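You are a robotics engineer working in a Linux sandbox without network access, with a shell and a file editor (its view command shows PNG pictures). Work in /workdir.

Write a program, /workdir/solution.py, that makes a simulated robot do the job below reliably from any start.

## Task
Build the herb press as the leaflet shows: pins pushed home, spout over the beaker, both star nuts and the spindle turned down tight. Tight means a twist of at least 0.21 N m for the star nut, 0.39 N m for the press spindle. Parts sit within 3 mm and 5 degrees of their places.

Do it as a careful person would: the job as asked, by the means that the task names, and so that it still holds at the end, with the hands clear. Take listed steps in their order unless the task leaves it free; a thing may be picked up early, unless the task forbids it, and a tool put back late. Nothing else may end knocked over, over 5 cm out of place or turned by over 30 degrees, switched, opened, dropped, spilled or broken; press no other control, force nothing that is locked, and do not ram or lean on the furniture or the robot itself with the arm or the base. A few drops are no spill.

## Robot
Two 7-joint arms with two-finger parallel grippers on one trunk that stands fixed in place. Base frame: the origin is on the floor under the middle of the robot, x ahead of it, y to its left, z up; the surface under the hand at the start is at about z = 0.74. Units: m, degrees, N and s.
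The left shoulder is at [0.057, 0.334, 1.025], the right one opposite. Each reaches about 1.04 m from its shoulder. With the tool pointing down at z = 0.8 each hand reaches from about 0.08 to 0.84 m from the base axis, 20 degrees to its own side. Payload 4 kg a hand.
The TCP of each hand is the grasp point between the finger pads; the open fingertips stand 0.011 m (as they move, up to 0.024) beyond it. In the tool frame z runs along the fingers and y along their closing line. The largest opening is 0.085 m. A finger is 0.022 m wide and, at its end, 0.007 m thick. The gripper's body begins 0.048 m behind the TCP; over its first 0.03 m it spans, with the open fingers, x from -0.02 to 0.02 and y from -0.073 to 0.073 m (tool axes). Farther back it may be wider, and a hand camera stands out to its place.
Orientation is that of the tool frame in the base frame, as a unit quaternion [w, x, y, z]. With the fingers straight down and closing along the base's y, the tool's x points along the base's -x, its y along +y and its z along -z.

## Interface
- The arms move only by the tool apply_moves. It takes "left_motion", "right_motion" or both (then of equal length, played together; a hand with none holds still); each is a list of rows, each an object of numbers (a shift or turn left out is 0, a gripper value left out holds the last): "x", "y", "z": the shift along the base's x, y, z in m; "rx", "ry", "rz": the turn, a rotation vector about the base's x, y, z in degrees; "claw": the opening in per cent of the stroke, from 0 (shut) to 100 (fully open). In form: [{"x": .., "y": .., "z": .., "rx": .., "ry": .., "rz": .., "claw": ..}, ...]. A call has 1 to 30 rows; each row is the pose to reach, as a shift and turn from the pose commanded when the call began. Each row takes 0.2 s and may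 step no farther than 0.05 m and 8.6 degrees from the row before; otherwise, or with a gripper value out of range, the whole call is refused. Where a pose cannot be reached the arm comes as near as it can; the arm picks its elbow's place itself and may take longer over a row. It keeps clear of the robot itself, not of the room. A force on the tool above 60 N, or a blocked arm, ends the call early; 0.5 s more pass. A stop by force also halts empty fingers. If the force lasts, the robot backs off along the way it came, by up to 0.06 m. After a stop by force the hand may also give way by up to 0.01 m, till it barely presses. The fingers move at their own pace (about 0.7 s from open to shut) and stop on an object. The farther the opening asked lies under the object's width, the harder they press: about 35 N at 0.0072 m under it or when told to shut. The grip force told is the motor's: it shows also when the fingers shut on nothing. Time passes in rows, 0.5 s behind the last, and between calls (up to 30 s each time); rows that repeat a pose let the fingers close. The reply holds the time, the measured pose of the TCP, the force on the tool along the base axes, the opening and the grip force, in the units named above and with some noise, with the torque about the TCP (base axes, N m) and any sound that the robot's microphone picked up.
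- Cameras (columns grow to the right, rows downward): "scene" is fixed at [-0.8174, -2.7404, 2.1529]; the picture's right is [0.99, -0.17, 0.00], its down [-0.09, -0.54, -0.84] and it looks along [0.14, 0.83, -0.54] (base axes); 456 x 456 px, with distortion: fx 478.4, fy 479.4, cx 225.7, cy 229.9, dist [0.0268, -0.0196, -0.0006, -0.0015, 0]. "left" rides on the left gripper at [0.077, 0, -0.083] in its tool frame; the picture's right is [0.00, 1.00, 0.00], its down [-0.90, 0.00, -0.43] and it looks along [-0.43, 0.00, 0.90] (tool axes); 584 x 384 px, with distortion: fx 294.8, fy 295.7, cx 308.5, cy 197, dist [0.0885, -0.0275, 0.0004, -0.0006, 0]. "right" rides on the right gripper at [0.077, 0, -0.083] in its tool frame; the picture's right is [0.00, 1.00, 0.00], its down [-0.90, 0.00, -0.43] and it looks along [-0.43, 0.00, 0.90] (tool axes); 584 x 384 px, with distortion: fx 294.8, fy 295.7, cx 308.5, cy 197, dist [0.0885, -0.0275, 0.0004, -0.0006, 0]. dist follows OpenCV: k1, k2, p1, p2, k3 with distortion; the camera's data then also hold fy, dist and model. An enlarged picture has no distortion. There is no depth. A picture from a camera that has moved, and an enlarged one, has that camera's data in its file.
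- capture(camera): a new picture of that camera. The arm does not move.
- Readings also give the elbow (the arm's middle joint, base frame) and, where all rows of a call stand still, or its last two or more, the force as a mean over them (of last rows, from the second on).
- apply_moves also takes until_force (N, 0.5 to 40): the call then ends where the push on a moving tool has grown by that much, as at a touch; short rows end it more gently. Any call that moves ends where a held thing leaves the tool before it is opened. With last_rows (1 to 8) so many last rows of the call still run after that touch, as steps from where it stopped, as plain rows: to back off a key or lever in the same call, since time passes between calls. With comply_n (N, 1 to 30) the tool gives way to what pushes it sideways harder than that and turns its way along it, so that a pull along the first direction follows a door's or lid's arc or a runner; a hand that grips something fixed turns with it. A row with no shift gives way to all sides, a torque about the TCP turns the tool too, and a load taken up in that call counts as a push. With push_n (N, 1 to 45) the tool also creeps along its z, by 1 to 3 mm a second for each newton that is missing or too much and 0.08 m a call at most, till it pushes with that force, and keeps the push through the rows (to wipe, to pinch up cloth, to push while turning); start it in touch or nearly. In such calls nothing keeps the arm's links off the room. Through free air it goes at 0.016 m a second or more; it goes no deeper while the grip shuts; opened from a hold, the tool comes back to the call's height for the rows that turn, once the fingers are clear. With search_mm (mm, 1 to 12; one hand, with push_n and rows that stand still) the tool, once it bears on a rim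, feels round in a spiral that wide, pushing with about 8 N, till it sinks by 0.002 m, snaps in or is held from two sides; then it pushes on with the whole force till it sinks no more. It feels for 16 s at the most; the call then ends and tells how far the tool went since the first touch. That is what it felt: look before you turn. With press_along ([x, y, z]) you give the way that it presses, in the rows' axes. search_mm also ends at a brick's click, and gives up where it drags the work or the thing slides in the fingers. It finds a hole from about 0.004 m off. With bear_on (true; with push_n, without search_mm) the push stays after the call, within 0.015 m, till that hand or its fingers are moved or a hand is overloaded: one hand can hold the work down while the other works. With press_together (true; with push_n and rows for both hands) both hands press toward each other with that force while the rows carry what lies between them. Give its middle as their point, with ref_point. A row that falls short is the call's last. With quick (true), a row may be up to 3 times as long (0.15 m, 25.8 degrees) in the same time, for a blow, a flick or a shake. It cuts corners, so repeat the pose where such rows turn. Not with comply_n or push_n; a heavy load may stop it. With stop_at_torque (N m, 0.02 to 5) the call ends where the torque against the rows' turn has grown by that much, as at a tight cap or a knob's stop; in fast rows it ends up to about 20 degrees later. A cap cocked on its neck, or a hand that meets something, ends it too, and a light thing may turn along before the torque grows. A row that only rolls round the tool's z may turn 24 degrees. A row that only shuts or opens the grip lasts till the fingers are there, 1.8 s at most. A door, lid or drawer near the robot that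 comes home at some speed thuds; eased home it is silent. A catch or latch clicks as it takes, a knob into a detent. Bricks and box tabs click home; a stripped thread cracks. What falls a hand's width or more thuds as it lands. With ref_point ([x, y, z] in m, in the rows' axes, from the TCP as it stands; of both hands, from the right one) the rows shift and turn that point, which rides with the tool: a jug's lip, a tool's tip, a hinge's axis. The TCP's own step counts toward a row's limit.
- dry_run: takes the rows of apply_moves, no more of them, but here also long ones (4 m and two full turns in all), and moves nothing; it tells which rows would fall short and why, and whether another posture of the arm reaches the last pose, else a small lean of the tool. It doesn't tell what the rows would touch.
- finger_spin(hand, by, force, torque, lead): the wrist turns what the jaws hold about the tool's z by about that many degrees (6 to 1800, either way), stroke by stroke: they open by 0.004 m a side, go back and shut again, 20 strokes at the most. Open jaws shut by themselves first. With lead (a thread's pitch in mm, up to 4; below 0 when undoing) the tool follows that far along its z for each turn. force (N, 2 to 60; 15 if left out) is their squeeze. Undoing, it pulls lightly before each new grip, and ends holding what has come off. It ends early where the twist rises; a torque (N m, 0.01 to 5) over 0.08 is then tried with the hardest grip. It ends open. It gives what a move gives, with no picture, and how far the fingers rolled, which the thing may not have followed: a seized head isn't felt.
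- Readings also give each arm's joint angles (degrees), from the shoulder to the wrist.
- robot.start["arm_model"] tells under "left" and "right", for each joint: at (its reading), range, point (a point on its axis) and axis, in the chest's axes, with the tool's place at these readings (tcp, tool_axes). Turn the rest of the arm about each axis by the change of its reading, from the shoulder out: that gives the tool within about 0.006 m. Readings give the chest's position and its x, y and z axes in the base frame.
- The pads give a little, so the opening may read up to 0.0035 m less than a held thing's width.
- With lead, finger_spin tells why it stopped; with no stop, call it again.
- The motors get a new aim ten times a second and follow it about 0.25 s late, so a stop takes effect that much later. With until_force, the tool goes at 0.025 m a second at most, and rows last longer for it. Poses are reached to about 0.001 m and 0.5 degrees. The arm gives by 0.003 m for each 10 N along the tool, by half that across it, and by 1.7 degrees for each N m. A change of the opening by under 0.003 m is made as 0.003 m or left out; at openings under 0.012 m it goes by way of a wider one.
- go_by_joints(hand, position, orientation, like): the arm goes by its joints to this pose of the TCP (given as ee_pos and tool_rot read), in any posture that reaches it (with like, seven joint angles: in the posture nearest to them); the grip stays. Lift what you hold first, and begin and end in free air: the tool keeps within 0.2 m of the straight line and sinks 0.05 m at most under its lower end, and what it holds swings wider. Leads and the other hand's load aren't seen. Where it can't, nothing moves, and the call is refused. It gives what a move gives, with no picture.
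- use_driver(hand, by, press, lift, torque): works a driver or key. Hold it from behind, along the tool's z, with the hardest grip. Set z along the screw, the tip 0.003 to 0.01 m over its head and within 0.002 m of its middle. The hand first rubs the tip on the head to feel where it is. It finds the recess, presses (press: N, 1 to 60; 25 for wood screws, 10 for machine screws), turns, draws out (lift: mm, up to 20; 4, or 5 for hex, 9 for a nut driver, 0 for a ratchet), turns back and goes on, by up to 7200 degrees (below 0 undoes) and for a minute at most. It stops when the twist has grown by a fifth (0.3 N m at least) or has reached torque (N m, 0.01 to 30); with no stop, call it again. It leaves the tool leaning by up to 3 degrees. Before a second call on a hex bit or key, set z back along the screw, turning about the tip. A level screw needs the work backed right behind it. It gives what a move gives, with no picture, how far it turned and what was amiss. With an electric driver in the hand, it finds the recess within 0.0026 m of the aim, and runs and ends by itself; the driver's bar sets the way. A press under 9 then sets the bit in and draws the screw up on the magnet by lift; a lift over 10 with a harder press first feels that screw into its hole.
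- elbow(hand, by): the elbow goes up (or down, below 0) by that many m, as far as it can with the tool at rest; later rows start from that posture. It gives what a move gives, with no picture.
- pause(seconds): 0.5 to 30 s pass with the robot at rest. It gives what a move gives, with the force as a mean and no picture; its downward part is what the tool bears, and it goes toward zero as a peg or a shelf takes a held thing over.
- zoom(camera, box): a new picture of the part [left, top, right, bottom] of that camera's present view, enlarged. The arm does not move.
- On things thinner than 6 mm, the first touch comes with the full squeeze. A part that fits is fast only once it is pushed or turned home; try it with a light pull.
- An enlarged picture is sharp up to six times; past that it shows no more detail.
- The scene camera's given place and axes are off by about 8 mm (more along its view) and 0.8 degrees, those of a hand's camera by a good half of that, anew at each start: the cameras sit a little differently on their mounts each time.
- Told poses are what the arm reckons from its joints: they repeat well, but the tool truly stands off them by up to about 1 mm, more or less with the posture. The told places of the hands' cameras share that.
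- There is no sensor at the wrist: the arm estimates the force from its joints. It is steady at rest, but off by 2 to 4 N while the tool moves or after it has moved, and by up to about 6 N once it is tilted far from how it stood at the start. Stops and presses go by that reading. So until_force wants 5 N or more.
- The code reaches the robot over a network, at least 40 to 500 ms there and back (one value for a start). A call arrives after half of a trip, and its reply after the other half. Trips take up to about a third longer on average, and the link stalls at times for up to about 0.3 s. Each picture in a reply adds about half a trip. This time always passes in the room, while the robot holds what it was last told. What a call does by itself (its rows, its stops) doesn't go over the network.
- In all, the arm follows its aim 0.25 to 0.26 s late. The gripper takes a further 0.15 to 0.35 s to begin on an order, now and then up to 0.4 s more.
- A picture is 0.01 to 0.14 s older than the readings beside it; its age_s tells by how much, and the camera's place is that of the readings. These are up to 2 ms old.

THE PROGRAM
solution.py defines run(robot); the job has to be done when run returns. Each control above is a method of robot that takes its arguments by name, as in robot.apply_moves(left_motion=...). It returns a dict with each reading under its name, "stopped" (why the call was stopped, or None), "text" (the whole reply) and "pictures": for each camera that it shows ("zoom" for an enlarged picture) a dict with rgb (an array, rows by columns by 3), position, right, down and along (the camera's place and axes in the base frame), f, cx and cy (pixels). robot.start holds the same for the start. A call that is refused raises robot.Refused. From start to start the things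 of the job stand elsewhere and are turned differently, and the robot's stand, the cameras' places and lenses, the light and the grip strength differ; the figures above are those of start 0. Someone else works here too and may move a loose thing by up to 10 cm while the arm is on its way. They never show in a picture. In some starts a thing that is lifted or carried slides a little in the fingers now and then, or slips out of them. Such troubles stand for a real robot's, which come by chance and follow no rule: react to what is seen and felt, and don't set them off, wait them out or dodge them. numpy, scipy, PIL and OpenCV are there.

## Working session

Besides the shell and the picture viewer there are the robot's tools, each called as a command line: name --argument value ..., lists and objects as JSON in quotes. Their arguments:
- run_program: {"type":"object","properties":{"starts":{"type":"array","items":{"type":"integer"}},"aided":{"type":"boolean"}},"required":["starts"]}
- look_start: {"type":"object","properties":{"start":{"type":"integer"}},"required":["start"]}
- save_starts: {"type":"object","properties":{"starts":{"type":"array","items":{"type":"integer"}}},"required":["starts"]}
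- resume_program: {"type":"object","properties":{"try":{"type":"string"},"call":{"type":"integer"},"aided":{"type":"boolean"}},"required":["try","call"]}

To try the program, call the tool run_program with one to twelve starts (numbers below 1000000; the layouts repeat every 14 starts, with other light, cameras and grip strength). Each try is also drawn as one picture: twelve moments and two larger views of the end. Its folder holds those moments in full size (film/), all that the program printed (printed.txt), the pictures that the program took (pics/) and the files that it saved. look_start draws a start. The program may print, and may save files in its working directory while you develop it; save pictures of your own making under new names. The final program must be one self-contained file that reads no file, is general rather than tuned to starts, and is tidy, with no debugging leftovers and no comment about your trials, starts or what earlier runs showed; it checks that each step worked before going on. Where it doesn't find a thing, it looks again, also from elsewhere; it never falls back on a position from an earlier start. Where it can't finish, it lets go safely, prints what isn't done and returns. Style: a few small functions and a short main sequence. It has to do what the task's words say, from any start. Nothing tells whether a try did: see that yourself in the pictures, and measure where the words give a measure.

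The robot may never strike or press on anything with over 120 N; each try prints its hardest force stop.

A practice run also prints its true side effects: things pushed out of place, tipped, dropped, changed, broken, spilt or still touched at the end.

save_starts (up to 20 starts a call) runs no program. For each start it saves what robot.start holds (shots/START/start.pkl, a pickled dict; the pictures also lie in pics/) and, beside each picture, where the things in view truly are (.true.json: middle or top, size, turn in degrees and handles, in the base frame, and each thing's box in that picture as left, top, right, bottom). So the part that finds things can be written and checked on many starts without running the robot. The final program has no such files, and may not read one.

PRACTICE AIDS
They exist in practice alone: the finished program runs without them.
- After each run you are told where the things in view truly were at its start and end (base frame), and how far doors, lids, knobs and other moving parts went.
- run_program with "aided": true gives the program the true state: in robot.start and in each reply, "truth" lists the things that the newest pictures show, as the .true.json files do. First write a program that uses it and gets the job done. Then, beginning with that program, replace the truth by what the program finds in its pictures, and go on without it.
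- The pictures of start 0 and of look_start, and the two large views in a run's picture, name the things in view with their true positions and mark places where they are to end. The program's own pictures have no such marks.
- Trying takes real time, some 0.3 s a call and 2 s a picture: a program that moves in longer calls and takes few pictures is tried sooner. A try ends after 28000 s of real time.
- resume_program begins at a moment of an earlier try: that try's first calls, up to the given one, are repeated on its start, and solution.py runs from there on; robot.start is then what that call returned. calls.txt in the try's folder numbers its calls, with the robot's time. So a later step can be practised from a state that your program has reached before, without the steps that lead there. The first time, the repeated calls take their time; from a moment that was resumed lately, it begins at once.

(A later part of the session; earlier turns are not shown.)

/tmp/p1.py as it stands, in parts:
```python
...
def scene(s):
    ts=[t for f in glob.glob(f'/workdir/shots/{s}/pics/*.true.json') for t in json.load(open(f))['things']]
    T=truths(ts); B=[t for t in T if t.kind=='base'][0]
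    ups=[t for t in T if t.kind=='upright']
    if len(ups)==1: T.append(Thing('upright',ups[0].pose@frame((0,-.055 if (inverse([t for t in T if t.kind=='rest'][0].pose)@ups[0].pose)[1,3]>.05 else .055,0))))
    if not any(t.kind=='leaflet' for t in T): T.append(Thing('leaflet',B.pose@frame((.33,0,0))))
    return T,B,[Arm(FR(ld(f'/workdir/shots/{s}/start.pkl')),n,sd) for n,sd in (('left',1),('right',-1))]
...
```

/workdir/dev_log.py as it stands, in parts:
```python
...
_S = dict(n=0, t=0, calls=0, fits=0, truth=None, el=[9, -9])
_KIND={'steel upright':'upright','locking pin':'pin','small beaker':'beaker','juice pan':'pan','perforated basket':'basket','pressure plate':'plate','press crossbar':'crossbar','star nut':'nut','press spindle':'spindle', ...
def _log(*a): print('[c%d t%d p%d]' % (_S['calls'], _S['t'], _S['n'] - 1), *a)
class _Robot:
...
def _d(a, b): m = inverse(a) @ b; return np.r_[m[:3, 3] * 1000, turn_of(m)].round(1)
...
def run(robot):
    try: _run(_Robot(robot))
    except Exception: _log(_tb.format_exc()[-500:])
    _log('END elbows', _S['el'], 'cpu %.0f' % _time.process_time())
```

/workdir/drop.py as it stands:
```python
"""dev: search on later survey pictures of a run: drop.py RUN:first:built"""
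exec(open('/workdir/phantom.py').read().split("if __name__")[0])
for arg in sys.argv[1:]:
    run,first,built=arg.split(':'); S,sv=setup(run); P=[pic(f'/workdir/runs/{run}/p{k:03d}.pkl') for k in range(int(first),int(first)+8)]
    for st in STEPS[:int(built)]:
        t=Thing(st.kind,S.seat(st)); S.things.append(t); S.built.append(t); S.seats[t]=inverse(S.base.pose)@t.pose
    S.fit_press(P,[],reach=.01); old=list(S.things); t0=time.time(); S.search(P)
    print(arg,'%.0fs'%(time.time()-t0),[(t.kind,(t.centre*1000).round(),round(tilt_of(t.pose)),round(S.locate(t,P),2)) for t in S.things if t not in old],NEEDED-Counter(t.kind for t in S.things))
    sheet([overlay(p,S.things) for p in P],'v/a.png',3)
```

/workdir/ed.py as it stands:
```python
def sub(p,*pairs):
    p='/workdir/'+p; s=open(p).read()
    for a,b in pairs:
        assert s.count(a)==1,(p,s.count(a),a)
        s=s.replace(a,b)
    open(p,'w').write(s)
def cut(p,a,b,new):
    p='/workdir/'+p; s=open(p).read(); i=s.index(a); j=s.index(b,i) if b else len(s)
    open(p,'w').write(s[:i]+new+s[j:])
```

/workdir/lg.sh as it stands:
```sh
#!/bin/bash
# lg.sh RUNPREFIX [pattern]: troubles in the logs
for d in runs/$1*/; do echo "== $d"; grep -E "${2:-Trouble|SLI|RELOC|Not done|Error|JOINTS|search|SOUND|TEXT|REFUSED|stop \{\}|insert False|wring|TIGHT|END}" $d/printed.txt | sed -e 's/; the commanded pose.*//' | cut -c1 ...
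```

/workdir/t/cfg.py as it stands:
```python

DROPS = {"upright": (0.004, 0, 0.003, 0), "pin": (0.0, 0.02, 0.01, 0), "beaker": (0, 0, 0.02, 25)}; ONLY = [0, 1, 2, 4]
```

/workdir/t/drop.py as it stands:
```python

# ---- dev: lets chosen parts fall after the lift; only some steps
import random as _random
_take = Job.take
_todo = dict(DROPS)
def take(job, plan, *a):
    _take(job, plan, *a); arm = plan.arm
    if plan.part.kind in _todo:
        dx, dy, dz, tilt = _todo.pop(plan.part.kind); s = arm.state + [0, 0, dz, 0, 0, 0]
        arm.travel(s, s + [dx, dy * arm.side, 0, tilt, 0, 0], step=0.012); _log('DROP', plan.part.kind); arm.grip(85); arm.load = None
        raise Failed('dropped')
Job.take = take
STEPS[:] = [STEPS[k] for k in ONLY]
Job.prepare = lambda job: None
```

run_program --starts '[0,3,5,8]' --aided true

```text
start 0: the program ran to its end; ended at 1131 s after 591 calls; force stops 0; side effects: none; picture: runs/033_start0/film.png
truly, at the start (base frame, m): steel upright middle [0.653, 0.509, 0.838], turned -81.0 degrees; locking pin middle [0.478, -0.28, 0.757], turned -109.0 degrees; steel upright middle [0.662, 0.455, 0.838], turned -81.0 degrees; locking pin middle [0.46, -0.333, 0.757], turned -109.0 degrees; small beaker middle [0.415, -0.012, 0.765], turned 7.0 degrees; juice pan middle [0.591, -0.12, 0.756], turned -95.0 degrees; perforated basket middle [0.611, -0.25, 0.775], turned 106.0 degrees; pressure plate middle [0.438, -0.144, 0.756], turned -110.0 degrees; press crossbar middle [0.374, 0.134, 0.748], turned -102.0 degrees; star nut middle [0.599, 0.266, 0.75], turned -150.0 degrees; star nut middle [0.773, 0.265, 0.75], turned 130.0 degrees; press spindle middle [0.502, 0.419, 0.751], turned -108.0 degrees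; drilled rest middle [0.666, 0.425, 0.76], turned -81.0 degrees; herb press base middle [0.565, 0.1, 0.774], turned -90.0 degrees; pin cradle middle [0.464, -0.305, 0.749], turned -109.0 degrees
truly, at the end (base frame, m): steel upright middle [0.598, 0.02, 0.841], turned -90.0 degrees; locking pin middle [0.503, -0.309, 0.768], turned -110.0 degrees; steel upright middle [0.598, 0.18, 0.841], turned 90.0 degrees; locking pin middle [0.587, 0.18, 0.774], turned -90.0 degrees; small beaker middle [0.508, 0.1, 0.776], turned -26.0 degrees; juice pan middle [0.591, -0.12, 0.756], turned -95.0 degrees; perforated basket middle [0.611, -0.25, 0.775], turned 106.0 degrees; pressure plate middle [0.438, -0.144, 0.756], turned -110.0 degrees; press crossbar middle [0.374, 0.134, 0.748], turned -102.0 degrees; star nut middle [0.599, 0.266, 0.75], turned -150.0 degrees; star nut middle [0.773, 0.265, 0.75], turned 130.0 degrees; press spindle middle [0.502, 0.42, 0.751], turned -108.0 degrees; pin cradle middle [0.464, -0.305, 0.749], turned -109.0 degrees; drilled rest middle [0.666, 0.425, 0.76], turned -81.0 degrees; herb press base middle [0.566, 0.1, 0.774], turned -90.0 degrees
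[ 0.   0.4 -0.2 -0.2  0.  -0. ] w29.6
[c355 t664 p67]  confirm 0.83 [ 0.   0.3  0.2 -0.   0.  -0. ] w29.6
[c359 t670 p68]  confirm 0.77 [ 0.   0.2 -0.2 -0.6 -0.  -0. ] w17.6
[c377 t700 p74]  observe 0.76 base 0.89 [ 0.5  0.3 -0.1  0.3 -0.7 -0.1] base [597.69 100.31] 0.13
[c381 t713 p74]  insert True [-1.3 -0.2 -0.1  0.2  1.1  0.1] F [-14.9  -3.6   2.5]
[c388 t724 p76]  observe 0.86 base 0.90 [ 0.6 -0.3  0.   0.2 -0.4  0. ] base [597.79  99.83] 0.12
[c388 t724 p76] SEATED pin [ -0.7   0.3   0.    0.5   0.6 -14.7] cpu 2
[c388 t724 p76] PLAN beaker right w 42.8 [414.76 -12.18] [ -0.   0. -91.] [  -0.    0. -195.] cost 2.8 cpu 1.8
[c395 t742 p77]  confirm 0.67 [-0.2 -0.2  0.   0.   0.  -0. ] w54.4
[c398 t747 p78]  confirm 0.67 [ 0.   0.3  0.   0.   0.  -0. ] w54.4
[c402 t754 p79]  confirm 0.63 [-0.1 -0.   0.   0.   0.  -0. ] w42.4
[c408 t765 p81] DROP beaker
[c409 t767 p81] FAILED in mount : dropped 
Trouble: dropped.
[c453 t843 p89] found 20s base(597,100) leaflet(850,12) rest(666,425) cradle(462,-305) pan(607,-120) basket(610,-250) crossbar(373,134) spindle(545,408) plate(436,-143) nut(597,266) nut(772,265) pin(338,83) beaker(285,112)
[c453 t843 p89] PLAN beaker left w 42.8 [285.51 112.2 ] [ 0. 57. -0.] [-55.   0. 270.] cost 25.6 cpu 0.7
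[c471 t900 p90]  confirm 0.54 [-1.4 -2.5  3.4 -0.1 -0.  -0.1] w54.4
[c474 t905 p91]  confirm 0.55 [ 0.2 -5.3 -2.7 -0.1 -5.9 -1.2] w54.4
[c476 t911 p91] FAILED in mount : the fingers missed the beaker 
Trouble: the fingers missed the beaker.
[c530 t1006 p99] found 9s base(597,100) leaflet(850,12) rest(665,425) cradle(462,-305) pan(607,-120) basket(610,-251) crossbar(373,134) spindle(544,409) plate(436,-144) nut(597,266) nut(772,264) pin(338,90) beaker(422,44)
[c530 t1006 p99] PLAN beaker left w 42.8 [422.24  44.19] [-54.   8.  82.] [ 25. -25.  45.] cost 15.1 cpu 0.5
[c545 t1046 p100]  confirm 0.62 [ 0.   0.4 -0.1 -0.2 -0.   0. ] w55.2
[c548 t1051 p101]  confirm 0.64 [ 0.   0.3  0.   0.2  0.  -0. ] w55.2
[c552 t1058 p102]  confirm 0.70 [ 0.   0.9  0.7  0.4 -0.  -0. ] w42.0
[c572 t1092 p108]  observe 0.82 base 0.77 [ 0.5 -0.2  0.  -0.2 -0.1 -0.1] base [596.96  99.56] -0.21
[c574 t1098 p108]  insert True [ 0.3 -0.   0.5 -0.1  0.1  0.1] F [-2.   0.1 -0.2]
[c581 t1108 p110]  observe 0.72 base 0.80 [-0.   0.1 -0.5  0.1 -0.2  2.4] base [597.35  99.79] -0.12
[c581 t1108 p110] SEATED beaker [-0.2  0.1  0.4  0.1 -0.1 47.4] cpu 3
The press is built; the nuts and the spindle are tight.
[c591 t1130 p110] END elbows [0.183, 0.6311] cpu 94

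start 3: the program ran to its end; ended at 1415 s after 841 calls; force stops 0; side effects: press beaker is still touched; picture: runs/033_start3/film.png
truly, at the start (base frame, m): steel upright middle [0.78, 0.339, 0.838], turned -108.0 degrees; locking pin middle [0.595, -0.398, 0.757], turned -104.0 degrees; steel upright middle [0.763, 0.287, 0.838], turned -108.0 degrees; locking pin middle [0.582, -0.452, 0.757], turned -104.0 degrees; small beaker middle [0.521, -0.138, 0.765], turned 174.0 degrees; juice pan middle [0.769, -0.257, 0.756], turned 100.0 degrees; perforated basket middle [0.745, -0.457, 0.775], turned 59.0 degrees; pressure plate middle [0.597, -0.24, 0.756], turned 86.0 degrees; press crossbar middle [0.495, 0.121, 0.748], turned -116.0 degrees; star nut middle [0.497, -0.047, 0.75], turned 135.0 degrees; star nut middle [0.54, 0.267, 0.75], turned -80.0 degrees; press spindle middle [0.804, 0.007, 0.751], turned 84.0 degrees; herb press base middle [0.666, -0.05, 0.774], turned -90.0 degrees; pin cradle middle [0.583, -0.425, 0.749], turned -103.0 degrees; drilled rest middle [0.754, 0.258, 0.76], turned -108.0 degrees
truly, at the end (base frame, m): steel upright middle [0.698, -0.13, 0.841], turned -89.0 degrees; locking pin middle [0.6, -0.427, 0.763], turned -105.0 degrees; steel upright middle [0.698, 0.03, 0.841], turned -90.0 degrees; locking pin middle [0.687, 0.03, 0.774], turned -90.0 degrees; small beaker middle [0.607, -0.047, 0.799], turned 16.0 degrees; juice pan middle [0.769, -0.257, 0.756], turned 100.0 degrees; perforated basket middle [0.745, -0.457, 0.775], turned 59.0 degrees; pressure plate middle [0.597, -0.24, 0.756], turned 86.0 degrees; press crossbar middle [0.495, 0.121, 0.748], turned -116.0 degrees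; star nut middle [0.495, -0.046, 0.75], turned 133.0 degrees; star nut middle [0.54, 0.267, 0.75], turned -80.0 degrees; press spindle middle [0.804, 0.007, 0.751], turned 84.0 degrees; herb press base middle [0.666, -0.05, 0.774], turned -90.0 degrees; drilled rest middle [0.754, 0.258, 0.76], turned -108.0 degrees; leaflet middle [0.975, -0.042, 0.873], turned -89.0 degrees; pin cradle middle [0.583, -0.424, 0.749], turned -103.0 degrees
3s base(698,-50) leaflet(976,-41) rest(754,257) cradle(582,-425) pan(752,-260) basket(744,-458) crossbar(494,121) plate(596,-240) nut(494,-45) nut(540,266) spindle(759,10) pin(566,-26) beaker(539,-21)
[c661 t1096 p125] RELOCATED beaker [539.83 -21.16] -> [539.83 -21.16] cpu 9
[c661 t1096 p125] FAILED in plan : no hand can take the beaker as it lies 
[c661 t1096 p125] FAILED in mount : no hand can take the beaker as it lies 
Trouble: no hand can take the beaker as it lies.
[c699 t1171 p133] found 11s base(698,-49) leaflet(975,-41) rest(753,257) cradle(582,-425) pan(752,-260) basket(744,-457) crossbar(494,121) plate(596,-240) nut(494,-45) nut(540,267) spindle(759,11) beaker(539,-21) pin(439,59)
[c712 t1212 p134]  confirm 0.57 [ 0.   0.2  0.2  0.3 -0.  -0. ] w55.2
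[c715 t1216 p135]  confirm 0.55 [ 0.  -0.  -0.   0.1  0.  -0. ] w55.2
[c719 t1222 p136]  confirm 0.54 [ 0.   0.  -0.4 -0.8  0.   0. ] w42.8
[c738 t1252 p141]  confirm 0.52 [-0.   2.2  0.4  0.6  0.   0. ] w54.7
[c738 t1252 p141] RELOCATED beaker [539.82 -21.04] -> [ 503.01 -202.82] cpu 13
[c738 t1252 p141] PLAN beaker right w 42.8 [ 503.01 -202.82] [  44.   11. -255.] [ 45.  -0. -90.] cost 12.8 cpu 14.1
[c747 t1268 p142] FAILED in confirm : the beaker is not where it was {'beaker': 0.49}
[c747 t1268 p142] FAILED in mount : the beaker is not where it was 
Trouble: the beaker is not where it was.
[c793 t1334 p150] found 11s base(698,-50) leaflet(976,-41) rest(754,257) cradle(582,-424) pan(752,-260) basket(744,-458) crossbar(495,121) plate(597,-240) nut(494,-45) nut(540,267) spindle(759,10) pin(571,-454) beaker(503,-202)
[c793 t1334 p150] PLAN beaker right w 42.8 [ 503.22 -202.18] [ 44.  11. -75.] [  45.   -0. -270.] cost 13.1 cpu 0.4
[c808 t1371 p151]  confirm 0.55 [-0.  -0.1  0.7 -0.  -0.  -0. ] w54.7
[c811 t1375 p152]  confirm 0.69 [-0.   0.1  0.2  0.2  0.   0. ] w54.7
[c815 t1380 p153]  confirm 0.75 [-2.4 -0.2  0.8  0.1 -2.  -7.9] w42.3
[c841 t1415 p161] ^^^^^^^^^^
  File "solution.py", line 1361, in <lambda>
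    _wrap(Job, 'observe', lambda j, o, pre, dt, arm, part, *a: _log(' observe %.2f base %.2f' % (_S['shares'][part], _S['shares'][j.scene.base]), _d(pre[0], part.pose), 'base', j.scene.base.place[:2] * 1000, round(yaw_of(j.scene.base.pose), 2)))
                                                                                                                     ~~~~~~~~~~~~^^^^^^^^^^^^^^
KeyError: <<run_path>.Thing object at 0x7f3da9992710>

[c841 t1415 p161] END elbows [0.1069, 0.5941] cpu 256

start 5: the program ran to its end; ended at 1491 s after 766 calls; force stops 0; side effects: press pin1 on the floor; press beaker on the floor; picture: runs/033_start5/film.png
truly, at the start (base frame, m): steel upright middle [0.71, 0.317, 0.838], turned -111.0 degrees; locking pin middle [0.505, -0.301, 0.757], turned -78.0 degrees; steel upright middle [0.691, 0.266, 0.838], turned -111.0 degrees; locking pin middle [0.517, -0.355, 0.757], turned -78.0 degrees; small beaker middle [0.39, -0.15, 0.765], turned -27.0 degrees; juice pan middle [0.655, -0.291, 0.756], turned 168.0 degrees; perforated basket middle [0.749, -0.478, 0.775], turned 61.0 degrees; pressure plate middle [0.391, -0.301, 0.756], turned -1.0 degrees; press crossbar middle [0.509, 0.199, 0.748], turned -114.0 degrees; star nut middle [0.411, 0.257, 0.75], turned 91.0 degrees; star nut middle [0.414, -0.069, 0.75], turned 68.0 degrees; press spindle middle [0.654, 0.318, 0.785], turned 46.0 degrees; pin cradle middle [0.506, -0.33, 0.749], turned -77.0 degrees; herb press base middle [0.566, -0.05, 0.774], turned -90.0 degrees; drilled rest middle [0.68, 0.238, 0.76], turned -111.0 degrees
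truly, at the end (base frame, m): steel upright middle [0.598, -0.13, 0.841], turned -90.0 degrees; locking pin middle [0.587, 0.03, 0.774], turned -90.0 degrees; steel upright middle [0.598, 0.03, 0.841], turned -90.0 degrees; small beaker middle [-0.009, -1.773, 0.022], turned 73.0 degrees; juice pan middle [0.655, -0.291, 0.756], turned 168.0 degrees; perforated basket middle [0.749, -0.478, 0.775], turned 61.0 degrees; pressure plate middle [0.391, -0.301, 0.756], turned -1.0 degrees; press crossbar middle [0.509, 0.199, 0.748], turned -114.0 degrees; star nut middle [0.411, 0.257, 0.75], turned 91.0 degrees; star nut middle [0.417, -0.068, 0.75], turned 66.0 degrees; press spindle middle [0.654, 0.318, 0.785], turned 46.0 degrees; pin cradle middle [0.506, -0.329, 0.749], turned -77.0 degrees; drilled rest middle [0.68, 0.238, 0.76], turned -111.0 degrees; herb press base middle [0.566, -0.05, 0.774], turned -90.0 degrees
0.3  2.6  0.7  1.2  0.  -0.5] w55.3
[c522 t980 p98]  confirm 0.65 [-0.3 -0.2 -4.  -0.2 -3.7  0.3] w55.3
[c524 t985 p98] FAILED in mount : the fingers missed the beaker 
Trouble: the fingers missed the beaker.
[c566 t1051 p106] found 21s base(597,-49) leaflet(900,-71) rest(678,238) cradle(505,-328) basket(748,-478) crossbar(508,200) spindle(652,318) plate(390,-300) nut(416,-66) nut(410,257) pan(650,-306) beaker(395,-306)
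[c566 t1051 p106] PLAN beaker right w 42.8 [ 395.14 -306.27] [-26. -19.  12.] [ 55.   0. -90.] cost 22.3 cpu 0.3
[c581 t1104 p107] FAILED in confirm : the beaker is not where it was {'beaker': 0.19}
[c581 t1104 p107] FAILED in mount : the beaker is not where it was 
Trouble: the beaker is not where it was.
[c628 t1179 p115] found 42s base(597,-48) leaflet(900,-71) rest(679,239) cradle(504,-328) basket(748,-478) crossbar(508,200) spindle(653,318) plate(390,-300) nut(416,-66) nut(410,258) pan(650,-306) pin(496,-301) beaker(390,-293)
[c628 t1179 p115] PLAN beaker right w 42.8 [ 390.24 -293.01] [ 0. -3.  0.] [ -32.  -56. -210.] cost 22.2 cpu 0.6
[c642 t1232 p116] FAILED in confirm : the beaker is not where it was {'beaker': 0.22}
[c642 t1232 p116] FAILED in mount : the beaker is not where it was 
Trouble: the beaker is not where it was.
[c686 t1303 p124] found 23s base(597,-49) leaflet(901,-71) rest(679,238) cradle(505,-329) basket(748,-478) crossbar(508,200) spindle(653,318) plate(390,-301) nut(416,-67) nut(409,257) pan(651,-306) pin(484,-356) beaker(528,-47)
[c686 t1303 p124] PLAN beaker left w 42.8 [528.46 -47.19] [  0. -37. 180.] [ 23. -39.  30.] cost 12.6 cpu 0.7
[c698 t1348 p125] FAILED in confirm : the beaker is not where it was {'beaker': 0.21}
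[c698 t1348 p125] FAILED in mount : the beaker is not where it was 
Trouble: the beaker is not where it was.
[c739 t1417 p133] found 21s base(597,-48) leaflet(901,-71) rest(678,239) cradle(505,-328) basket(748,-478) crossbar(508,200) spindle(653,319) plate(390,-300) nut(416,-66) nut(410,258) pan(651,-306) pin(797,-32) beaker(525,-47)
[c739 t1417 p133] PLAN beaker right w 42.8 [525.8  -47.65] [   0.  -33. -180.] [  55.    0. -270.] cost 21.9 cpu 0.6
[c753 t1465 p134]  confirm 0.71 [ 7.9  2.   1.3  0.5  2.9 -0. ] w55.3
[c756 t1470 p135]  confirm 0.75 [ 6.2  0.   0.1 -0.  -3.8 -0. ] w55.3
[c757 t1473 p135] FAILED in mount : the hand met something on its way to the beaker 
Trouble: the hand met something on its way to the beaker.
Not done: beaker
[c766 t1491 p135] END elbows [0.0131, 0.6209] cpu 306

start 8: the program ran to its end; ended at 1502 s after 862 calls; force stops 0; side effects: none; picture: runs/033_start8/film.png
truly, at the start (base frame, m): steel upright middle [0.605, 0.352, 0.838], turned -93.0 degrees; locking pin middle [0.435, -0.349, 0.757], turned -94.0 degrees; steel upright middle [0.601, 0.297, 0.838], turned -93.0 degrees; locking pin middle [0.432, -0.405, 0.757], turned -94.0 degrees; small beaker middle [0.481, -0.521, 0.765], turned -26.0 degrees; juice pan middle [0.593, -0.355, 0.756], turned 90.0 degrees; perforated basket middle [0.631, -0.558, 0.775], turned 65.0 degrees; pressure plate middle [0.434, -0.239, 0.756], turned -148.0 degrees; press crossbar middle [0.4, 0.29, 0.748], turned -112.0 degrees; star nut middle [0.404, 0.145, 0.75], turned -102.0 degrees; star nut middle [0.419, -0.005, 0.75], turned -16.0 degrees; press spindle middle [0.723, 0.112, 0.751], turned 84.0 degrees; pin cradle middle [0.428, -0.378, 0.749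], turned -93.0 degrees; herb press base middle [0.566, -0.05, 0.774], turned -90.0 degrees; drilled rest middle [0.6, 0.267, 0.76], turned -93.0 degrees
truly, at the end (base frame, m): steel upright middle [0.599, 0.031, 0.841], turned 90.0 degrees; locking pin middle [0.445, -0.371, 0.763], turned -97.0 degrees; steel upright middle [0.598, -0.13, 0.841], turned -92.0 degrees; locking pin middle [0.587, 0.03, 0.774], turned -89.0 degrees; small beaker middle [0.541, -0.451, 0.762], turned -48.0 degrees; juice pan middle [0.593, -0.355, 0.756], turned 90.0 degrees; perforated basket middle [0.631, -0.558, 0.775], turned 65.0 degrees; pressure plate middle [0.434, -0.239, 0.756], turned -148.0 degrees; press crossbar middle [0.4, 0.29, 0.748], turned -112.0 degrees; star nut middle [0.404, 0.145, 0.75], turned -102.0 degrees; star nut middle [0.419, -0.005, 0.75], turned -16.0 degrees; press spindle middle [0.723, 0.112, 0.751], turned 84.0 degrees; pin cradle middle [0.428, -0.377, 0.749], turned -93.0 degrees; drilled rest middle [0.599, 0.267, 0.76], turned -93.0 degrees; herb press base middle [0.566, -0.05, 0.774], turned -90.0 degrees
342.72 -381.3 ] [-11.  50.  -6.] [  55.   -0. -270.] cost 26.1 cpu 0.6
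[c637 t1069 p117] FAILED in confirm : the beaker is not where it was {'beaker': 0.39}
[c637 t1069 p117] FAILED in mount : the beaker is not where it was 
Trouble: the beaker is not where it was.
[c681 t1135 p125] found 38s base(597,-49) leaflet(892,-62) rest(598,267) cradle(427,-376) basket(629,-557) crossbar(399,290) plate(432,-239) nut(418,-4) nut(403,145) spindle(676,116) pan(575,-354) pin(425,-350) beaker(341,-382)
[c681 t1135 p125] PLAN beaker right w 42.8 [ 341.52 -382.27] [ -14.   40. -182.] [ -33.  -56. -210.] cost 27.2 cpu 0.4
[c693 t1184 p126] FAILED in confirm : the beaker is not where it was {'beaker': 0.15}
[c693 t1184 p126] FAILED in mount : the beaker is not where it was 
Trouble: the beaker is not where it was.
[c735 t1244 p134] found 22s base(597,-50) leaflet(892,-62) rest(598,267) cradle(426,-376) basket(629,-559) crossbar(399,290) plate(432,-239) nut(417,-5) nut(403,145) spindle(676,116) pan(574,-355) pin(426,-347) beaker(341,-388)
[c735 t1244 p134] PLAN beaker right w 42.8 [ 341.9  -388.67] [  17.   39. -181.] [ -32.  -56. -210.] cost 29.4 cpu 0.4
[c747 t1286 p135] FAILED in confirm : the beaker is not where it was {'beaker': 0.14}
[c747 t1286 p135] FAILED in mount : the beaker is not where it was 
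Trouble: the beaker is not where it was.
[c788 t1344 p143] found 22s base(597,-49) leaflet(892,-62) rest(598,267) cradle(427,-377) basket(630,-560) crossbar(399,290) plate(432,-239) nut(417,-4) nut(403,146) spindle(676,115) pan(575,-355) pin(427,-352) beaker(346,-366)
[c788 t1344 p143] PLAN beaker right w 42.8 [ 346.81 -366.86] [   2.   42. -183.] [ -33.  -56. -210.] cost 30.8 cpu 0.4
[c800 t1386 p144] FAILED in confirm : the beaker is not where it was {'beaker': 0.12}
[c800 t1386 p144] FAILED in mount : the beaker is not where it was 
Trouble: the beaker is not where it was.
[c842 t1446 p152] found 22s base(597,-49) leaflet(892,-62) rest(598,267) cradle(427,-377) basket(629,-559) crossbar(399,290) plate(432,-239) nut(418,-4) nut(403,145) pan(575,-355) spindle(677,117) pin(426,-350) beaker(341,-387)
[c842 t1446 p152] PLAN beaker right w 42.8 [ 341.65 -387.94] [  16.   44. -179.] [ 55.  -0. -90.] cost 30.6 cpu 0.4
[c855 t1489 p153] FAILED in confirm : the beaker is not where it was {'beaker': 0.19}
[c855 t1489 p153] FAILED in mount : the beaker is not where it was 
Trouble: the beaker is not where it was.
Not done: beaker
[c862 t1502 p153] END elbows [0.13, 0.6699] cpu 258
```

```bash
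cd /workdir && for s in 0 3 5 8; do echo == $s; grep -E "DROP|Trouble|SLI|RELOC|PLAN (up|pin)|SEATED|insert False|SOUND" runs/033_start$s/printed.txt | cut -c1-125 | awk '{k=$0; sub(/^\[[^]]*\]/,"",k); if (seen[k]++<1) print}' | grep -v "SEATED upright" | head -14; done
```

```text
== 0
[c106 t190 p15] PLAN upright left w 12 [661.06 453.58] [  0.   0. 100.] [ 0.  0. 90.] cost 3.9 cpu 0.8
[c131 t259 p20] DROP upright
Trouble: dropped.
[c178 t344 p28] PLAN upright left w 12 [660.57 453.88] [ -0.  -0. 280.] [ 0. -0. 90.] cost 3.9 cpu 0.7
[c229 t436 p39] PLAN upright left w 20 [652.37 508.  ] [ -0.   0. 190.] [  0.  -0. 180.] cost 4.0 cpu 0.4
[c275 t515 p52] PLAN pin right w 18 [ 471.2  -278.27] [  -3.   -9. -199.] [  15.  -10. -182.] cost 4.8 cpu 0.6
[c301 t560 p57] DROP pin
[c341 t631 p65] PLAN pin right w 18 [ 454.34 -331.06] [  -3.   -9. -199.] [  15.  -10. -181.] cost 5.2 cpu 0.3
[c388 t724 p76] SEATED pin [ -0.7   0.3   0.    0.5   0.6 -14.7] cpu 2
[c408 t765 p81] DROP beaker
Trouble: the fingers missed the beaker.
[c581 t1108 p110] SEATED beaker [-0.2  0.1  0.4  0.1 -0.1 47.4] cpu 3
== 3
[c104 t151 p15] PLAN upright left w 8 [763.02 286.32] [ -4. -11. 163.] [ -0. -12. 180.] cost 7.4 cpu 0.6
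[c129 t211 p20] DROP upright
Trouble: dropped.
[c174 t274 p28] PLAN upright left w 8 [763.71 285.94] [ -9.  -8. 131.] [ -6. -10. 150.] cost 7.8 cpu 0.5
[c221 t345 p39] PLAN upright left w 20 [780.79 338.65] [ -8. -24. 162.] [ -0. -25. 180.] cost 7.8 cpu 0.3
[c262 t401 p50] PLAN pin right w 18 [ 588.56 -397.23] [  -2.  -10. -194.] [  15.  -10. -181.] cost 4.4 cpu 0.6
[c288 t437 p55] DROP pin
[c330 t500 p63] PLAN pin right w 18 [ 589.   -416.01] [ -7. -19. -19.] [ -0. -20.  -0.] cost 3.8 cpu 0.4
Trouble: the pin is not where it was.
[c388 t597 p72] PLAN pin right w 18 [ 575.21 -452.45] [  -3.  -10. -195.] [  15.  -10. -181.] cost 4.4 cpu 0.3
[c439 t678 p85] SEATED pin [ -0.7   0.3   0.1   0.3   0.5 -14.5] cpu 2
[c458 t708 p90] DROP beaker
Trouble: the beaker is not where it was.
[c661 t1096 p125] RELOCATED beaker [539.83 -21.16] -> [539.83 -21.16] cpu 9
== 5
[c106 t175 p15] PLAN upright left w 12 [689.55 266.84] [ -0.   0. 249.] [ 0.  0. 90.] cost 4.4 cpu 0.9
[c130 t238 p20] DROP upright
Trouble: dropped.
[c177 t312 p28] PLAN upright left w 12 [689.3  266.94] [ 0. -0. 69.] [ 0.  0. 90.] cost 4.4 cpu 0.7
[c223 t403 p39] PLAN upright left w 20 [709.51 317.79] [ -4. -11. 160.] [  0. -12. 180.] cost 5.2 cpu 0.3
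[c263 t464 p50] PLAN pin right w 18 [ 510.41 -356.18] [   2.  -10. -168.] [  15.  -10. -181.] cost 4.8 cpu 0.6
[c290 t507 p55] DROP pin
[c334 t578 p63] PLAN pin right w 18 [ 498.5  -301.13] [   2.  -10. -168.] [  15.  -10. -181.] cost 5.1 cpu 0.3
[c382 t683 p74] SEATED pin [ -0.7   0.5   0.    0.3   0.3 -14.4] cpu 2
[c404 t723 p79] DROP beaker
Trouble: the beaker is not where it was.
Trouble: the fingers missed the beaker.
Trouble: the hand met something on its way to the beaker.
== 8
[c105 t156 p15] PLAN upright left w 12 [601.5 296.6] [ 0. -0. 87.] [ 0.  0. 90.] cost 3.9 cpu 0.9
[c131 t219 p20] DROP upright
Trouble: dropped.
[c178 t287 p28] PLAN upright left w 12 [604.27 351.66] [ -0.   0. 267.] [ 0. -0. 90.] cost 3.9 cpu 0.8
[c234 t370 p41] PLAN upright left w 20 [600.63 296.52] [ -1. -12. 177.] [  0. -12. 180.] cost 5.2 cpu 0.3
[c275 t429 p52] PLAN pin right w 18 [ 428.33 -349.65] [  -1.  -10. -184.] [  15.  -10. -181.] cost 6.2 cpu 0.7
[c301 t467 p57] DROP pin
[c342 t527 p65] PLAN pin right w 18 [ 427.56 -370.27] [  -1.  -10. -185.] [  15.  -10. -181.] cost 5.3 cpu 0.4
Trouble: the pin is not where it was.
[c398 t615 p74] PLAN pin right w 18 [ 431.41 -369.88] [-16. -19.  -1.] [ -0. -20.  -0.] cost 6.4 cpu 0.4
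[c452 t706 p83] PLAN pin right w 18 [ 425.83 -404.35] [  -1.  -10. -184.] [  15.  -10. -181.] cost 7.7 cpu 0.5
[c500 t805 p94] SEATED pin [  0.1  -0.2   0.4   1.7   1.9 -14. ] cpu 2
[c520 t838 p99] DROP beaker
Trouble: the beaker is not where it was.
```

```bash
cd /workdir && python3 - <<'E'
from ed import *
sub('dev_log.py',("def _log(*a): print('[c%d t%d p%d]' % (_S['calls'], _S['t'], _S['n'] - 1), *a)","""_print = print
def print(*a):
    with open('log.txt', 'a') as f: _print(*a, file=f)
    if str(a[0]).startswith(('Not done', 'The press')): _print(*a)
def _log(*a): print('[c%d t%d p%d]' % (_S['calls'], _S['t'], _S['n'] - 1), *a)"""),
("(_S['shares'][part], _S['shares'][j.scene.base]), _d(pre[0], part.pose), 'base'","(_S['shares'].get(part, 0), _S['shares'].get(j.scene.base, 0)), _d(pre[0], part.pose), 'base'"),
("    except Exception: _log(_tb.format_exc()[-500:])","    except Exception: _log(_tb.format_exc()[-900:]); _print('CRASH')"))
sub('lg.sh',("$d/printed.txt","$d/log.txt"),("Trouble|SLI|RELOC|Not done|Error|JOINTS|search|SOUND|TEXT|REFUSED|stop \\{\\}|insert False|wring|TIGHT|END","Trouble|SLI|Not done|Error|JOINTS|search|SOUND|TEXT|REFUSED|insert False|wring False|END"))
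E
./mk.sh dev_log.py
```

```text
1394 solution.py
```

run_program --starts '[57,58,60,61,62,63,64,66]' --aided true

```text
start 57: the program ran to its end; ended at 2190 s after 1236 calls; force stops 0; side effects: none; picture: runs/034_start57/film.png
truly, at the start (base frame, m): steel upright middle [0.688, 0.498, 0.838], turned -85.0 degrees; locking pin middle [0.42, -0.259, 0.757], turned -83.0 degrees; steel upright middle [0.693, 0.443, 0.838], turned -85.0 degrees; locking pin middle [0.427, -0.315, 0.757], turned -83.0 degrees; small beaker middle [0.43, -0.119, 0.765], turned 168.0 degrees; juice pan middle [0.617, -0.112, 0.756], turned 180.0 degrees; perforated basket middle [0.754, -0.269, 0.775], turned -20.0 degrees; pressure plate middle [0.63, -0.338, 0.756], turned -98.0 degrees; press crossbar middle [0.405, 0.361, 0.748], turned -89.0 degrees; star nut middle [0.629, 0.253, 0.75], turned -46.0 degrees; star nut middle [0.416, 0.147, 0.75], turned 163.0 degrees; press spindle middle [0.532, 0.49, 0.751], turned 56.0 degrees; herb press base middle [0.565, 0.1, 0.774], turned -90.0 degrees; pin cradle middle [0.418, -0.289, 0.749], turned -83.0 degrees; drilled rest middle [0.696, 0.413, 0.76], turned -85.0 degrees
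truly, at the end (base frame, m): steel upright middle [0.598, 0.02, 0.841], turned -92.0 degrees; locking pin middle [0.587, 0.18, 0.774], turned -91.0 degrees; steel upright middle [0.598, 0.18, 0.841], turned 88.0 degrees; locking pin middle [0.587, 0.02, 0.774], turned -91.0 degrees; small beaker middle [0.508, 0.1, 0.776], turned 105.0 degrees; juice pan middle [0.582, 0.101, 0.816], turned -90.0 degrees; perforated basket middle [0.598, 0.101, 0.846], turned 26.0 degrees; pressure plate middle [0.598, 0.102, 0.882], turned -112.0 degrees; press crossbar middle [0.598, 0.1, 0.912], turned 90.0 degrees; star nut middle [0.598, 0.02, 0.93], turned -63.0 degrees; star nut middle [0.598, 0.18, 0.93], turned 159.0 degrees; press spindle middle [0.598, 0.1, 0.943], turned -6.0 degrees; pin cradle middle [0.418, -0.289, 0.749], turned -83.0 degrees; drilled rest middle [0.696, 0.413, 0.76], turned -85.0 degrees; herb press base middle [0.566, 0.1, 0.774], turned -90.0 degrees
The press is built; the nuts and the spindle are tight.

start 58: the program ran to its end; ended at 2363 s after 1259 calls; force stops 0; side effects: none; picture: runs/034_start58/film.png
truly, at the start (base frame, m): steel upright middle [0.639, 0.492, 0.838], turned -94.0 degrees; locking pin middle [0.561, -0.283, 0.757], turned -56.0 degrees; steel upright middle [0.635, 0.437, 0.838], turned -94.0 degrees; locking pin middle [0.592, -0.329, 0.757], turned -56.0 degrees; small beaker middle [0.768, -0.01, 0.765], turned -125.0 degrees; juice pan middle [0.582, -0.113, 0.756], turned -6.0 degrees; perforated basket middle [0.752, -0.2, 0.775], turned 81.0 degrees; pressure plate middle [0.461, 0.138, 0.756], turned -156.0 degrees; press crossbar middle [0.489, 0.246, 0.748], turned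 177.0 degrees; star nut middle [0.425, 0.317, 0.75], turned 38.0 degrees; star nut middle [0.535, 0.366, 0.75], turned 25.0 degrees; press spindle middle [0.721, 0.296, 0.751], turned -19.0 degrees; herb press base middle [0.616, 0.1, 0.774], turned -90.0 degrees; pin cradle middle [0.573, -0.31, 0.749], turned -56.0 degrees; drilled rest middle [0.633, 0.407, 0.76], turned -94.0 degrees
truly, at the end (base frame, m): steel upright middle [0.648, 0.02, 0.841], turned -92.0 degrees; locking pin middle [0.637, 0.02, 0.774], turned -91.0 degrees; steel upright middle [0.648, 0.18, 0.841], turned -92.0 degrees; locking pin middle [0.637, 0.18, 0.774], turned -92.0 degrees; small beaker middle [0.558, 0.101, 0.776], turned -131.0 degrees; juice pan middle [0.632, 0.1, 0.816], turned -90.0 degrees; perforated basket middle [0.649, 0.1, 0.846], turned 116.0 degrees; pressure plate middle [0.649, 0.1, 0.882], turned -137.0 degrees; press crossbar middle [0.649, 0.1, 0.912], turned 90.0 degrees; star nut middle [0.648, 0.02, 0.93], turned 132.0 degrees; star nut middle [0.648, 0.18, 0.93], turned -119.0 degrees; press spindle middle [0.649, 0.1, 0.943], turned 15.0 degrees; drilled rest middle [0.633, 0.407, 0.76], turned -94.0 degrees; pin cradle middle [0.572, -0.31, 0.749], turned -56.0 degrees; herb press base middle [0.616, 0.1, 0.774], turned -90.0 degrees
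The press is built; the nuts and the spindle are tight.

start 60: the program ran to its end; ended at 2261 s after 1236 calls; force stops 0; side effects: none; picture: runs/034_start60/film.png
truly, at the start (base frame, m): steel upright middle [0.603, 0.436, 0.838], turned -91.0 degrees; locking pin middle [0.455, -0.338, 0.757], turned -129.0 degrees; steel upright middle [0.602, 0.381, 0.838], turned -91.0 degrees; locking pin middle [0.42, -0.382, 0.757], turned -129.0 degrees; small beaker middle [0.316, -0.327, 0.765], turned -43.0 degrees; juice pan middle [0.582, -0.145, 0.756], turned -96.0 degrees; perforated basket middle [0.666, -0.309, 0.775], turned 104.0 degrees; pressure plate middle [0.556, -0.382, 0.756], turned 111.0 degrees; press crossbar middle [0.427, 0.38, 0.748], turned -82.0 degrees; star nut middle [0.377, 0.146, 0.75], turned -114.0 degrees; star nut middle [0.774, 0.303, 0.75], turned -104.0 degrees; press spindle middle [0.344, -0.014, 0.751], turned 69.0 degrees; pin cradle middle [0.433, -0.357, 0.749], turned -128.0 degrees; drilled rest middle [0.602, 0.351, 0.76], turned -91.0 degrees; herb press base middle [0.515, 0.05, 0.774], turned -90.0 degrees
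truly, at the end (base frame, m): steel upright middle [0.548, -0.03, 0.841], turned -92.0 degrees; locking pin middle [0.537, 0.13, 0.774], turned -91.0 degrees; steel upright middle [0.548, 0.13, 0.841], turned -91.0 degrees; locking pin middle [0.536, -0.029, 0.774], turned -93.0 degrees; small beaker middle [0.458, 0.051, 0.776], turned 133.0 degrees; juice pan middle [0.532, 0.051, 0.816], turned -90.0 degrees; perforated basket middle [0.549, 0.05, 0.846], turned -71.0 degrees; pressure plate middle [0.55, 0.051, 0.882], turned -119.0 degrees; press crossbar middle [0.549, 0.051, 0.912], turned -90.0 degrees; star nut middle [0.549, 0.13, 0.93], turned -152.0 degrees; star nut middle [0.548, -0.03, 0.93], turned 161.0 degrees; press spindle middle [0.549, 0.051, 0.943], turned -162.0 degrees; pin cradle middle [0.433, -0.356, 0.749], turned -128.0 degrees; drilled rest middle [0.602, 0.351, 0.76], turned -91.0 degrees; herb press base middle [0.516, 0.05, 0.774], turned -90.0 degrees
The press is built; the nuts and the spindle are tight.

start 61: the program ran to its end; ended at 2178 s after 1195 calls; force stops 0; side effects: none; picture: runs/034_start61/film.png
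truly, at the start (base frame, m): locking pin middle [0.505, -0.301, 0.757], turned -78.0 degrees; steel upright middle [0.691, 0.266, 0.838], turned -111.0 degrees; locking pin middle [0.517, -0.355, 0.757], turned -78.0 degrees; small beaker middle [0.39, -0.15, 0.765], turned -27.0 degrees; juice pan middle [0.655, -0.291, 0.756], turned 168.0 degrees; perforated basket middle [0.749, -0.478, 0.775], turned 61.0 degrees; pressure plate middle [0.391, -0.301, 0.756], turned -1.0 degrees; press crossbar middle [0.509, 0.199, 0.748], turned -114.0 degrees; star nut middle [0.411, 0.257, 0.75], turned 91.0 degrees; star nut middle [0.414, -0.069, 0.75], turned 68.0 degrees; press spindle middle [0.654, 0.318, 0.785], turned 46.0 degrees; herb press base middle [0.566, -0.05, 0.774], turned -90.0 degrees; pin cradle middle [0.506, -0.33, 0.749], turned -77.0 degrees; drilled rest middle [0.68, 0.238, 0.76], turned -111.0 degrees
truly, at the end (base frame, m): steel upright middle [0.598, -0.13, 0.841], turned -92.0 degrees; locking pin middle [0.587, -0.129, 0.774], turned -92.0 degrees; steel upright middle [0.598, 0.03, 0.841], turned -92.0 degrees; small beaker middle [0.508, -0.05, 0.776], turned -11.0 degrees; juice pan middle [0.581, -0.05, 0.816], turned -90.0 degrees; perforated basket middle [0.598, -0.049, 0.846], turned 152.0 degrees; pressure plate middle [0.598, -0.049, 0.882], turned 129.0 degrees; press crossbar middle [0.599, -0.049, 0.912], turned -90.0 degrees; star nut middle [0.598, -0.13, 0.93], turned 106.0 degrees; star nut middle [0.598, 0.03, 0.93], turned 17.0 degrees; press spindle middle [0.599, -0.049, 0.943], turned -22.0 degrees; pin cradle middle [0.506, -0.329, 0.749], turned -77.0 degrees; drilled rest middle [0.68, 0.238, 0.76], turned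 -111.0 degrees; herb press base middle [0.566, -0.05, 0.774], turned -90.0 degrees
The press is built; the nuts and the spindle are tight.

start 62: the program ran to its end; ended at 2436 s after 1292 calls; force stops 0; side effects: none; picture: runs/034_start62/film.png
truly, at the start (base frame, m): steel upright middle [0.649, 0.308, 0.838], turned -83.0 degrees; locking pin middle [0.473, -0.368, 0.757], turned -83.0 degrees; steel upright middle [0.656, 0.254, 0.838], turned -83.0 degrees; locking pin middle [0.48, -0.424, 0.757], turned -83.0 degrees; small beaker middle [0.478, -0.209, 0.765], turned 112.0 degrees; juice pan middle [0.681, -0.294, 0.756], turned 124.0 degrees; perforated basket middle [0.702, -0.563, 0.775], turned -115.0 degrees; pressure plate middle [0.44, -0.112, 0.756], turned -146.0 degrees; press crossbar middle [0.442, 0.083, 0.748], turned 106.0 degrees; star nut middle [0.564, 0.255, 0.75], turned 95.0 degrees; press spindle middle [0.456, 0.288, 0.751], turned 47.0 degrees; pin cradle middle [0.471, -0.397, 0.749], turned -83.0 degrees; drilled rest middle [0.66, 0.224, 0.76], turned -83.0 degrees; herb press base middle [0.616, -0.05, 0.774], turned -90.0 degrees
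truly, at the end (base frame, m): steel upright middle [0.648, 0.03, 0.841], turned -92.0 degrees; steel upright middle [0.648, -0.13, 0.841], turned -92.0 degrees; locking pin middle [0.637, -0.129, 0.774], turned -91.0 degrees; small beaker middle [0.558, -0.05, 0.776], turned 122.0 degrees; juice pan middle [0.631, -0.05, 0.816], turned -90.0 degrees; perforated basket middle [0.648, -0.05, 0.846], turned -54.0 degrees; pressure plate middle [0.649, -0.049, 0.882], turned 38.0 degrees; press crossbar middle [0.649, -0.05, 0.912], turned 90.0 degrees; star nut middle [0.648, 0.03, 0.93], turned 18.0 degrees; star nut middle [0.648, -0.13, 0.93], turned 4.0 degrees; press spindle middle [0.649, -0.05, 0.943], turned 14.0 degrees; pin cradle middle [0.471, -0.397, 0.749], turned -83.0 degrees; drilled rest middle [0.66, 0.224, 0.76], turned -83.0 degrees; herb press base middle [0.616, -0.05, 0.774], turned -90.0 degrees; leaflet middle [0.844, 0.041, 0.873], turned -85.0 degrees
The press is built; the nuts and the spindle are tight.

start 63: the program ran to its end; ended at 2124 s after 1130 calls; force stops 0; side effects: none; picture: runs/034_start63/film.png
truly, at the start (base frame, m): locking pin middle [0.627, -0.336, 0.757], turned -87.0 degrees; steel upright middle [0.715, 0.325, 0.838], turned -89.0 degrees; locking pin middle [0.631, -0.392, 0.757], turned -87.0 degrees; small beaker middle [0.436, -0.136, 0.765], turned -2.0 degrees; juice pan middle [0.692, -0.203, 0.756], turned 175.0 degrees; perforated basket middle [0.54, -0.181, 0.775], turned 96.0 degrees; pressure plate middle [0.415, -0.003, 0.756], turned -136.0 degrees; press crossbar middle [0.461, 0.193, 0.748], turned -75.0 degrees; star nut middle [0.581, 0.222, 0.75], turned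 -149.0 degrees; star nut middle [0.579, 0.364, 0.75], turned -21.0 degrees; press spindle middle [0.736, 0.501, 0.751], turned -156.0 degrees; herb press base middle [0.615, 0.05, 0.774], turned -90.0 degrees; drilled rest middle [0.715, 0.295, 0.76], turned -89.0 degrees; pin cradle middle [0.623, -0.365, 0.749], turned -86.0 degrees
truly, at the end (base frame, m): steel upright middle [0.648, -0.029, 0.841], turned -92.0 degrees; locking pin middle [0.637, 0.131, 0.774], turned -91.0 degrees; steel upright middle [0.648, 0.13, 0.841], turned -92.0 degrees; locking pin middle [0.637, -0.029, 0.774], turned -91.0 degrees; small beaker middle [0.558, 0.05, 0.776], turned -97.0 degrees; juice pan middle [0.632, 0.051, 0.816], turned -90.0 degrees; perforated basket middle [0.648, 0.051, 0.846], turned 11.0 degrees; pressure plate middle [0.648, 0.05, 0.882], turned -22.0 degrees; press crossbar middle [0.649, 0.051, 0.912], turned 90.0 degrees; star nut middle [0.648, 0.13, 0.93], turned -90.0 degrees; star nut middle [0.648, -0.029, 0.93], turned 19.0 degrees; press spindle middle [0.649, 0.051, 0.943], turned 4.0 degrees; drilled rest middle [0.715, 0.295, 0.76], turned -89.0 degrees; pin cradle middle [0.623, -0.364, 0.749], turned -86.0 degrees; herb press base middle [0.616, 0.05, 0.774], turned -90.0 degrees
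The press is built; the nuts and the spindle are tight.

start 64: the program ran to its end; ended at 2347 s after 1323 calls; force stops 0; side effects: none; picture: runs/034_start64/film.png
truly, at the start (base frame, m): steel upright middle [0.605, 0.352, 0.838], turned -93.0 degrees; locking pin middle [0.435, -0.349, 0.757], turned -94.0 degrees; steel upright middle [0.601, 0.297, 0.838], turned -93.0 degrees; locking pin middle [0.432, -0.405, 0.757], turned -94.0 degrees; small beaker middle [0.481, -0.521, 0.765], turned -26.0 degrees; juice pan middle [0.593, -0.355, 0.756], turned 90.0 degrees; perforated basket middle [0.631, -0.558, 0.775], turned 65.0 degrees; pressure plate middle [0.434, -0.239, 0.756], turned -148.0 degrees; press crossbar middle [0.4, 0.29, 0.748], turned -112.0 degrees; star nut middle [0.404, 0.145, 0.75], turned -102.0 degrees; star nut middle [0.419, -0.005, 0.75], turned -16.0 degrees; press spindle middle [0.723, 0.112, 0.751], turned 84.0 degrees; pin cradle middle [0.428, -0.378, 0.749], turned -93.0 degrees; herb press base middle [0.566, -0.05, 0.774], turned -90.0 degrees; drilled rest middle [0.6, 0.267, 0.76], turned -93.0 degrees
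truly, at the end (base frame, m): steel upright middle [0.598, -0.13, 0.841], turned -92.0 degrees; locking pin middle [0.587, 0.031, 0.774], turned -91.0 degrees; steel upright middle [0.598, 0.03, 0.841], turned -92.0 degrees; locking pin middle [0.587, -0.129, 0.774], turned -91.0 degrees; small beaker middle [0.508, -0.05, 0.776], turned -62.0 degrees; juice pan middle [0.582, -0.05, 0.816], turned -90.0 degrees; perforated basket middle [0.599, -0.051, 0.846], turned 175.0 degrees; pressure plate middle [0.599, -0.05, 0.882], turned -154.0 degrees; press crossbar middle [0.599, -0.05, 0.912], turned -90.0 degrees; star nut middle [0.598, -0.13, 0.93], turned -69.0 degrees; star nut middle [0.598, 0.03, 0.93], turned 74.0 degrees; press spindle middle [0.599, -0.05, 0.943], turned 17.0 degrees; pin cradle middle [0.428, -0.377, 0.749], turned -93.0 degrees; drilled rest middle [0.6, 0.267, 0.76], turned -93.0 degrees; herb press base middle [0.566, -0.05, 0.774], turned -90.0 degrees
The press is built; the nuts and the spindle are tight.

start 66: the program ran to its end; ended at 1876 s after 831 calls; force stops 1, the hardest at 75 N; side effects: press rest tipped; picture: runs/034_start66/film.png
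truly, at the start (base frame, m): locking pin middle [0.53, -0.341, 0.757], turned -65.0 degrees; steel upright middle [0.746, 0.34, 0.838], turned -99.0 degrees; locking pin middle [0.554, -0.392, 0.757], turned -65.0 degrees; small beaker middle [0.646, -0.31, 0.765], turned 28.0 degrees; juice pan middle [0.804, -0.19, 0.756], turned 93.0 degrees; perforated basket middle [0.664, -0.408, 0.775], turned 25.0 degrees; pressure plate middle [0.64, -0.2, 0.756], turned -47.0 degrees; press crossbar middle [0.512, 0.033, 0.748], turned 100.0 degrees; star nut middle [0.501, 0.25, 0.75], turned 59.0 degrees; star nut middle [0.561, 0.187, 0.75], turned 149.0 degrees; press spindle middle [0.846, 0.393, 0.751], turned 174.0 degrees; herb press base middle [0.666, 0.0, 0.774], turned -90.0 degrees; pin cradle middle [0.537, -0.37, 0.749], turned -64.0 degrees; drilled rest middle [0.742, 0.31, 0.76], turned -99.0 degrees
truly, at the end (base frame, m): steel upright middle [0.921, 0.37, 0.762], turned -98.0 degrees; steel upright middle [0.916, 0.311, 0.746], turned -99.0 degrees; small beaker middle [0.646, -0.31, 0.765], turned 28.0 degrees; juice pan middle [0.505, -0.21, 0.756], turned -26.0 degrees; perforated basket middle [0.664, -0.408, 0.775], turned 25.0 degrees; pressure plate middle [0.64, -0.2, 0.756], turned -47.0 degrees; press crossbar middle [0.512, 0.033, 0.748], turned 100.0 degrees; star nut middle [0.501, 0.25, 0.75], turned 59.0 degrees; star nut middle [0.561, 0.187, 0.75], turned 149.0 degrees; press spindle middle [0.881, 0.395, 0.751], turned -176.0 degrees; pin cradle middle [0.537, -0.37, 0.749], turned -64.0 degrees; drilled rest middle [0.802, 0.302, 0.78], turned -101.0 degrees; herb press base middle [0.666, 0.0, 0.774], turned -90.0 degrees
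Not done: upright, upright, pin, pin, beaker, pan, basket, plate, crossbar, nut, nut, spindle
```

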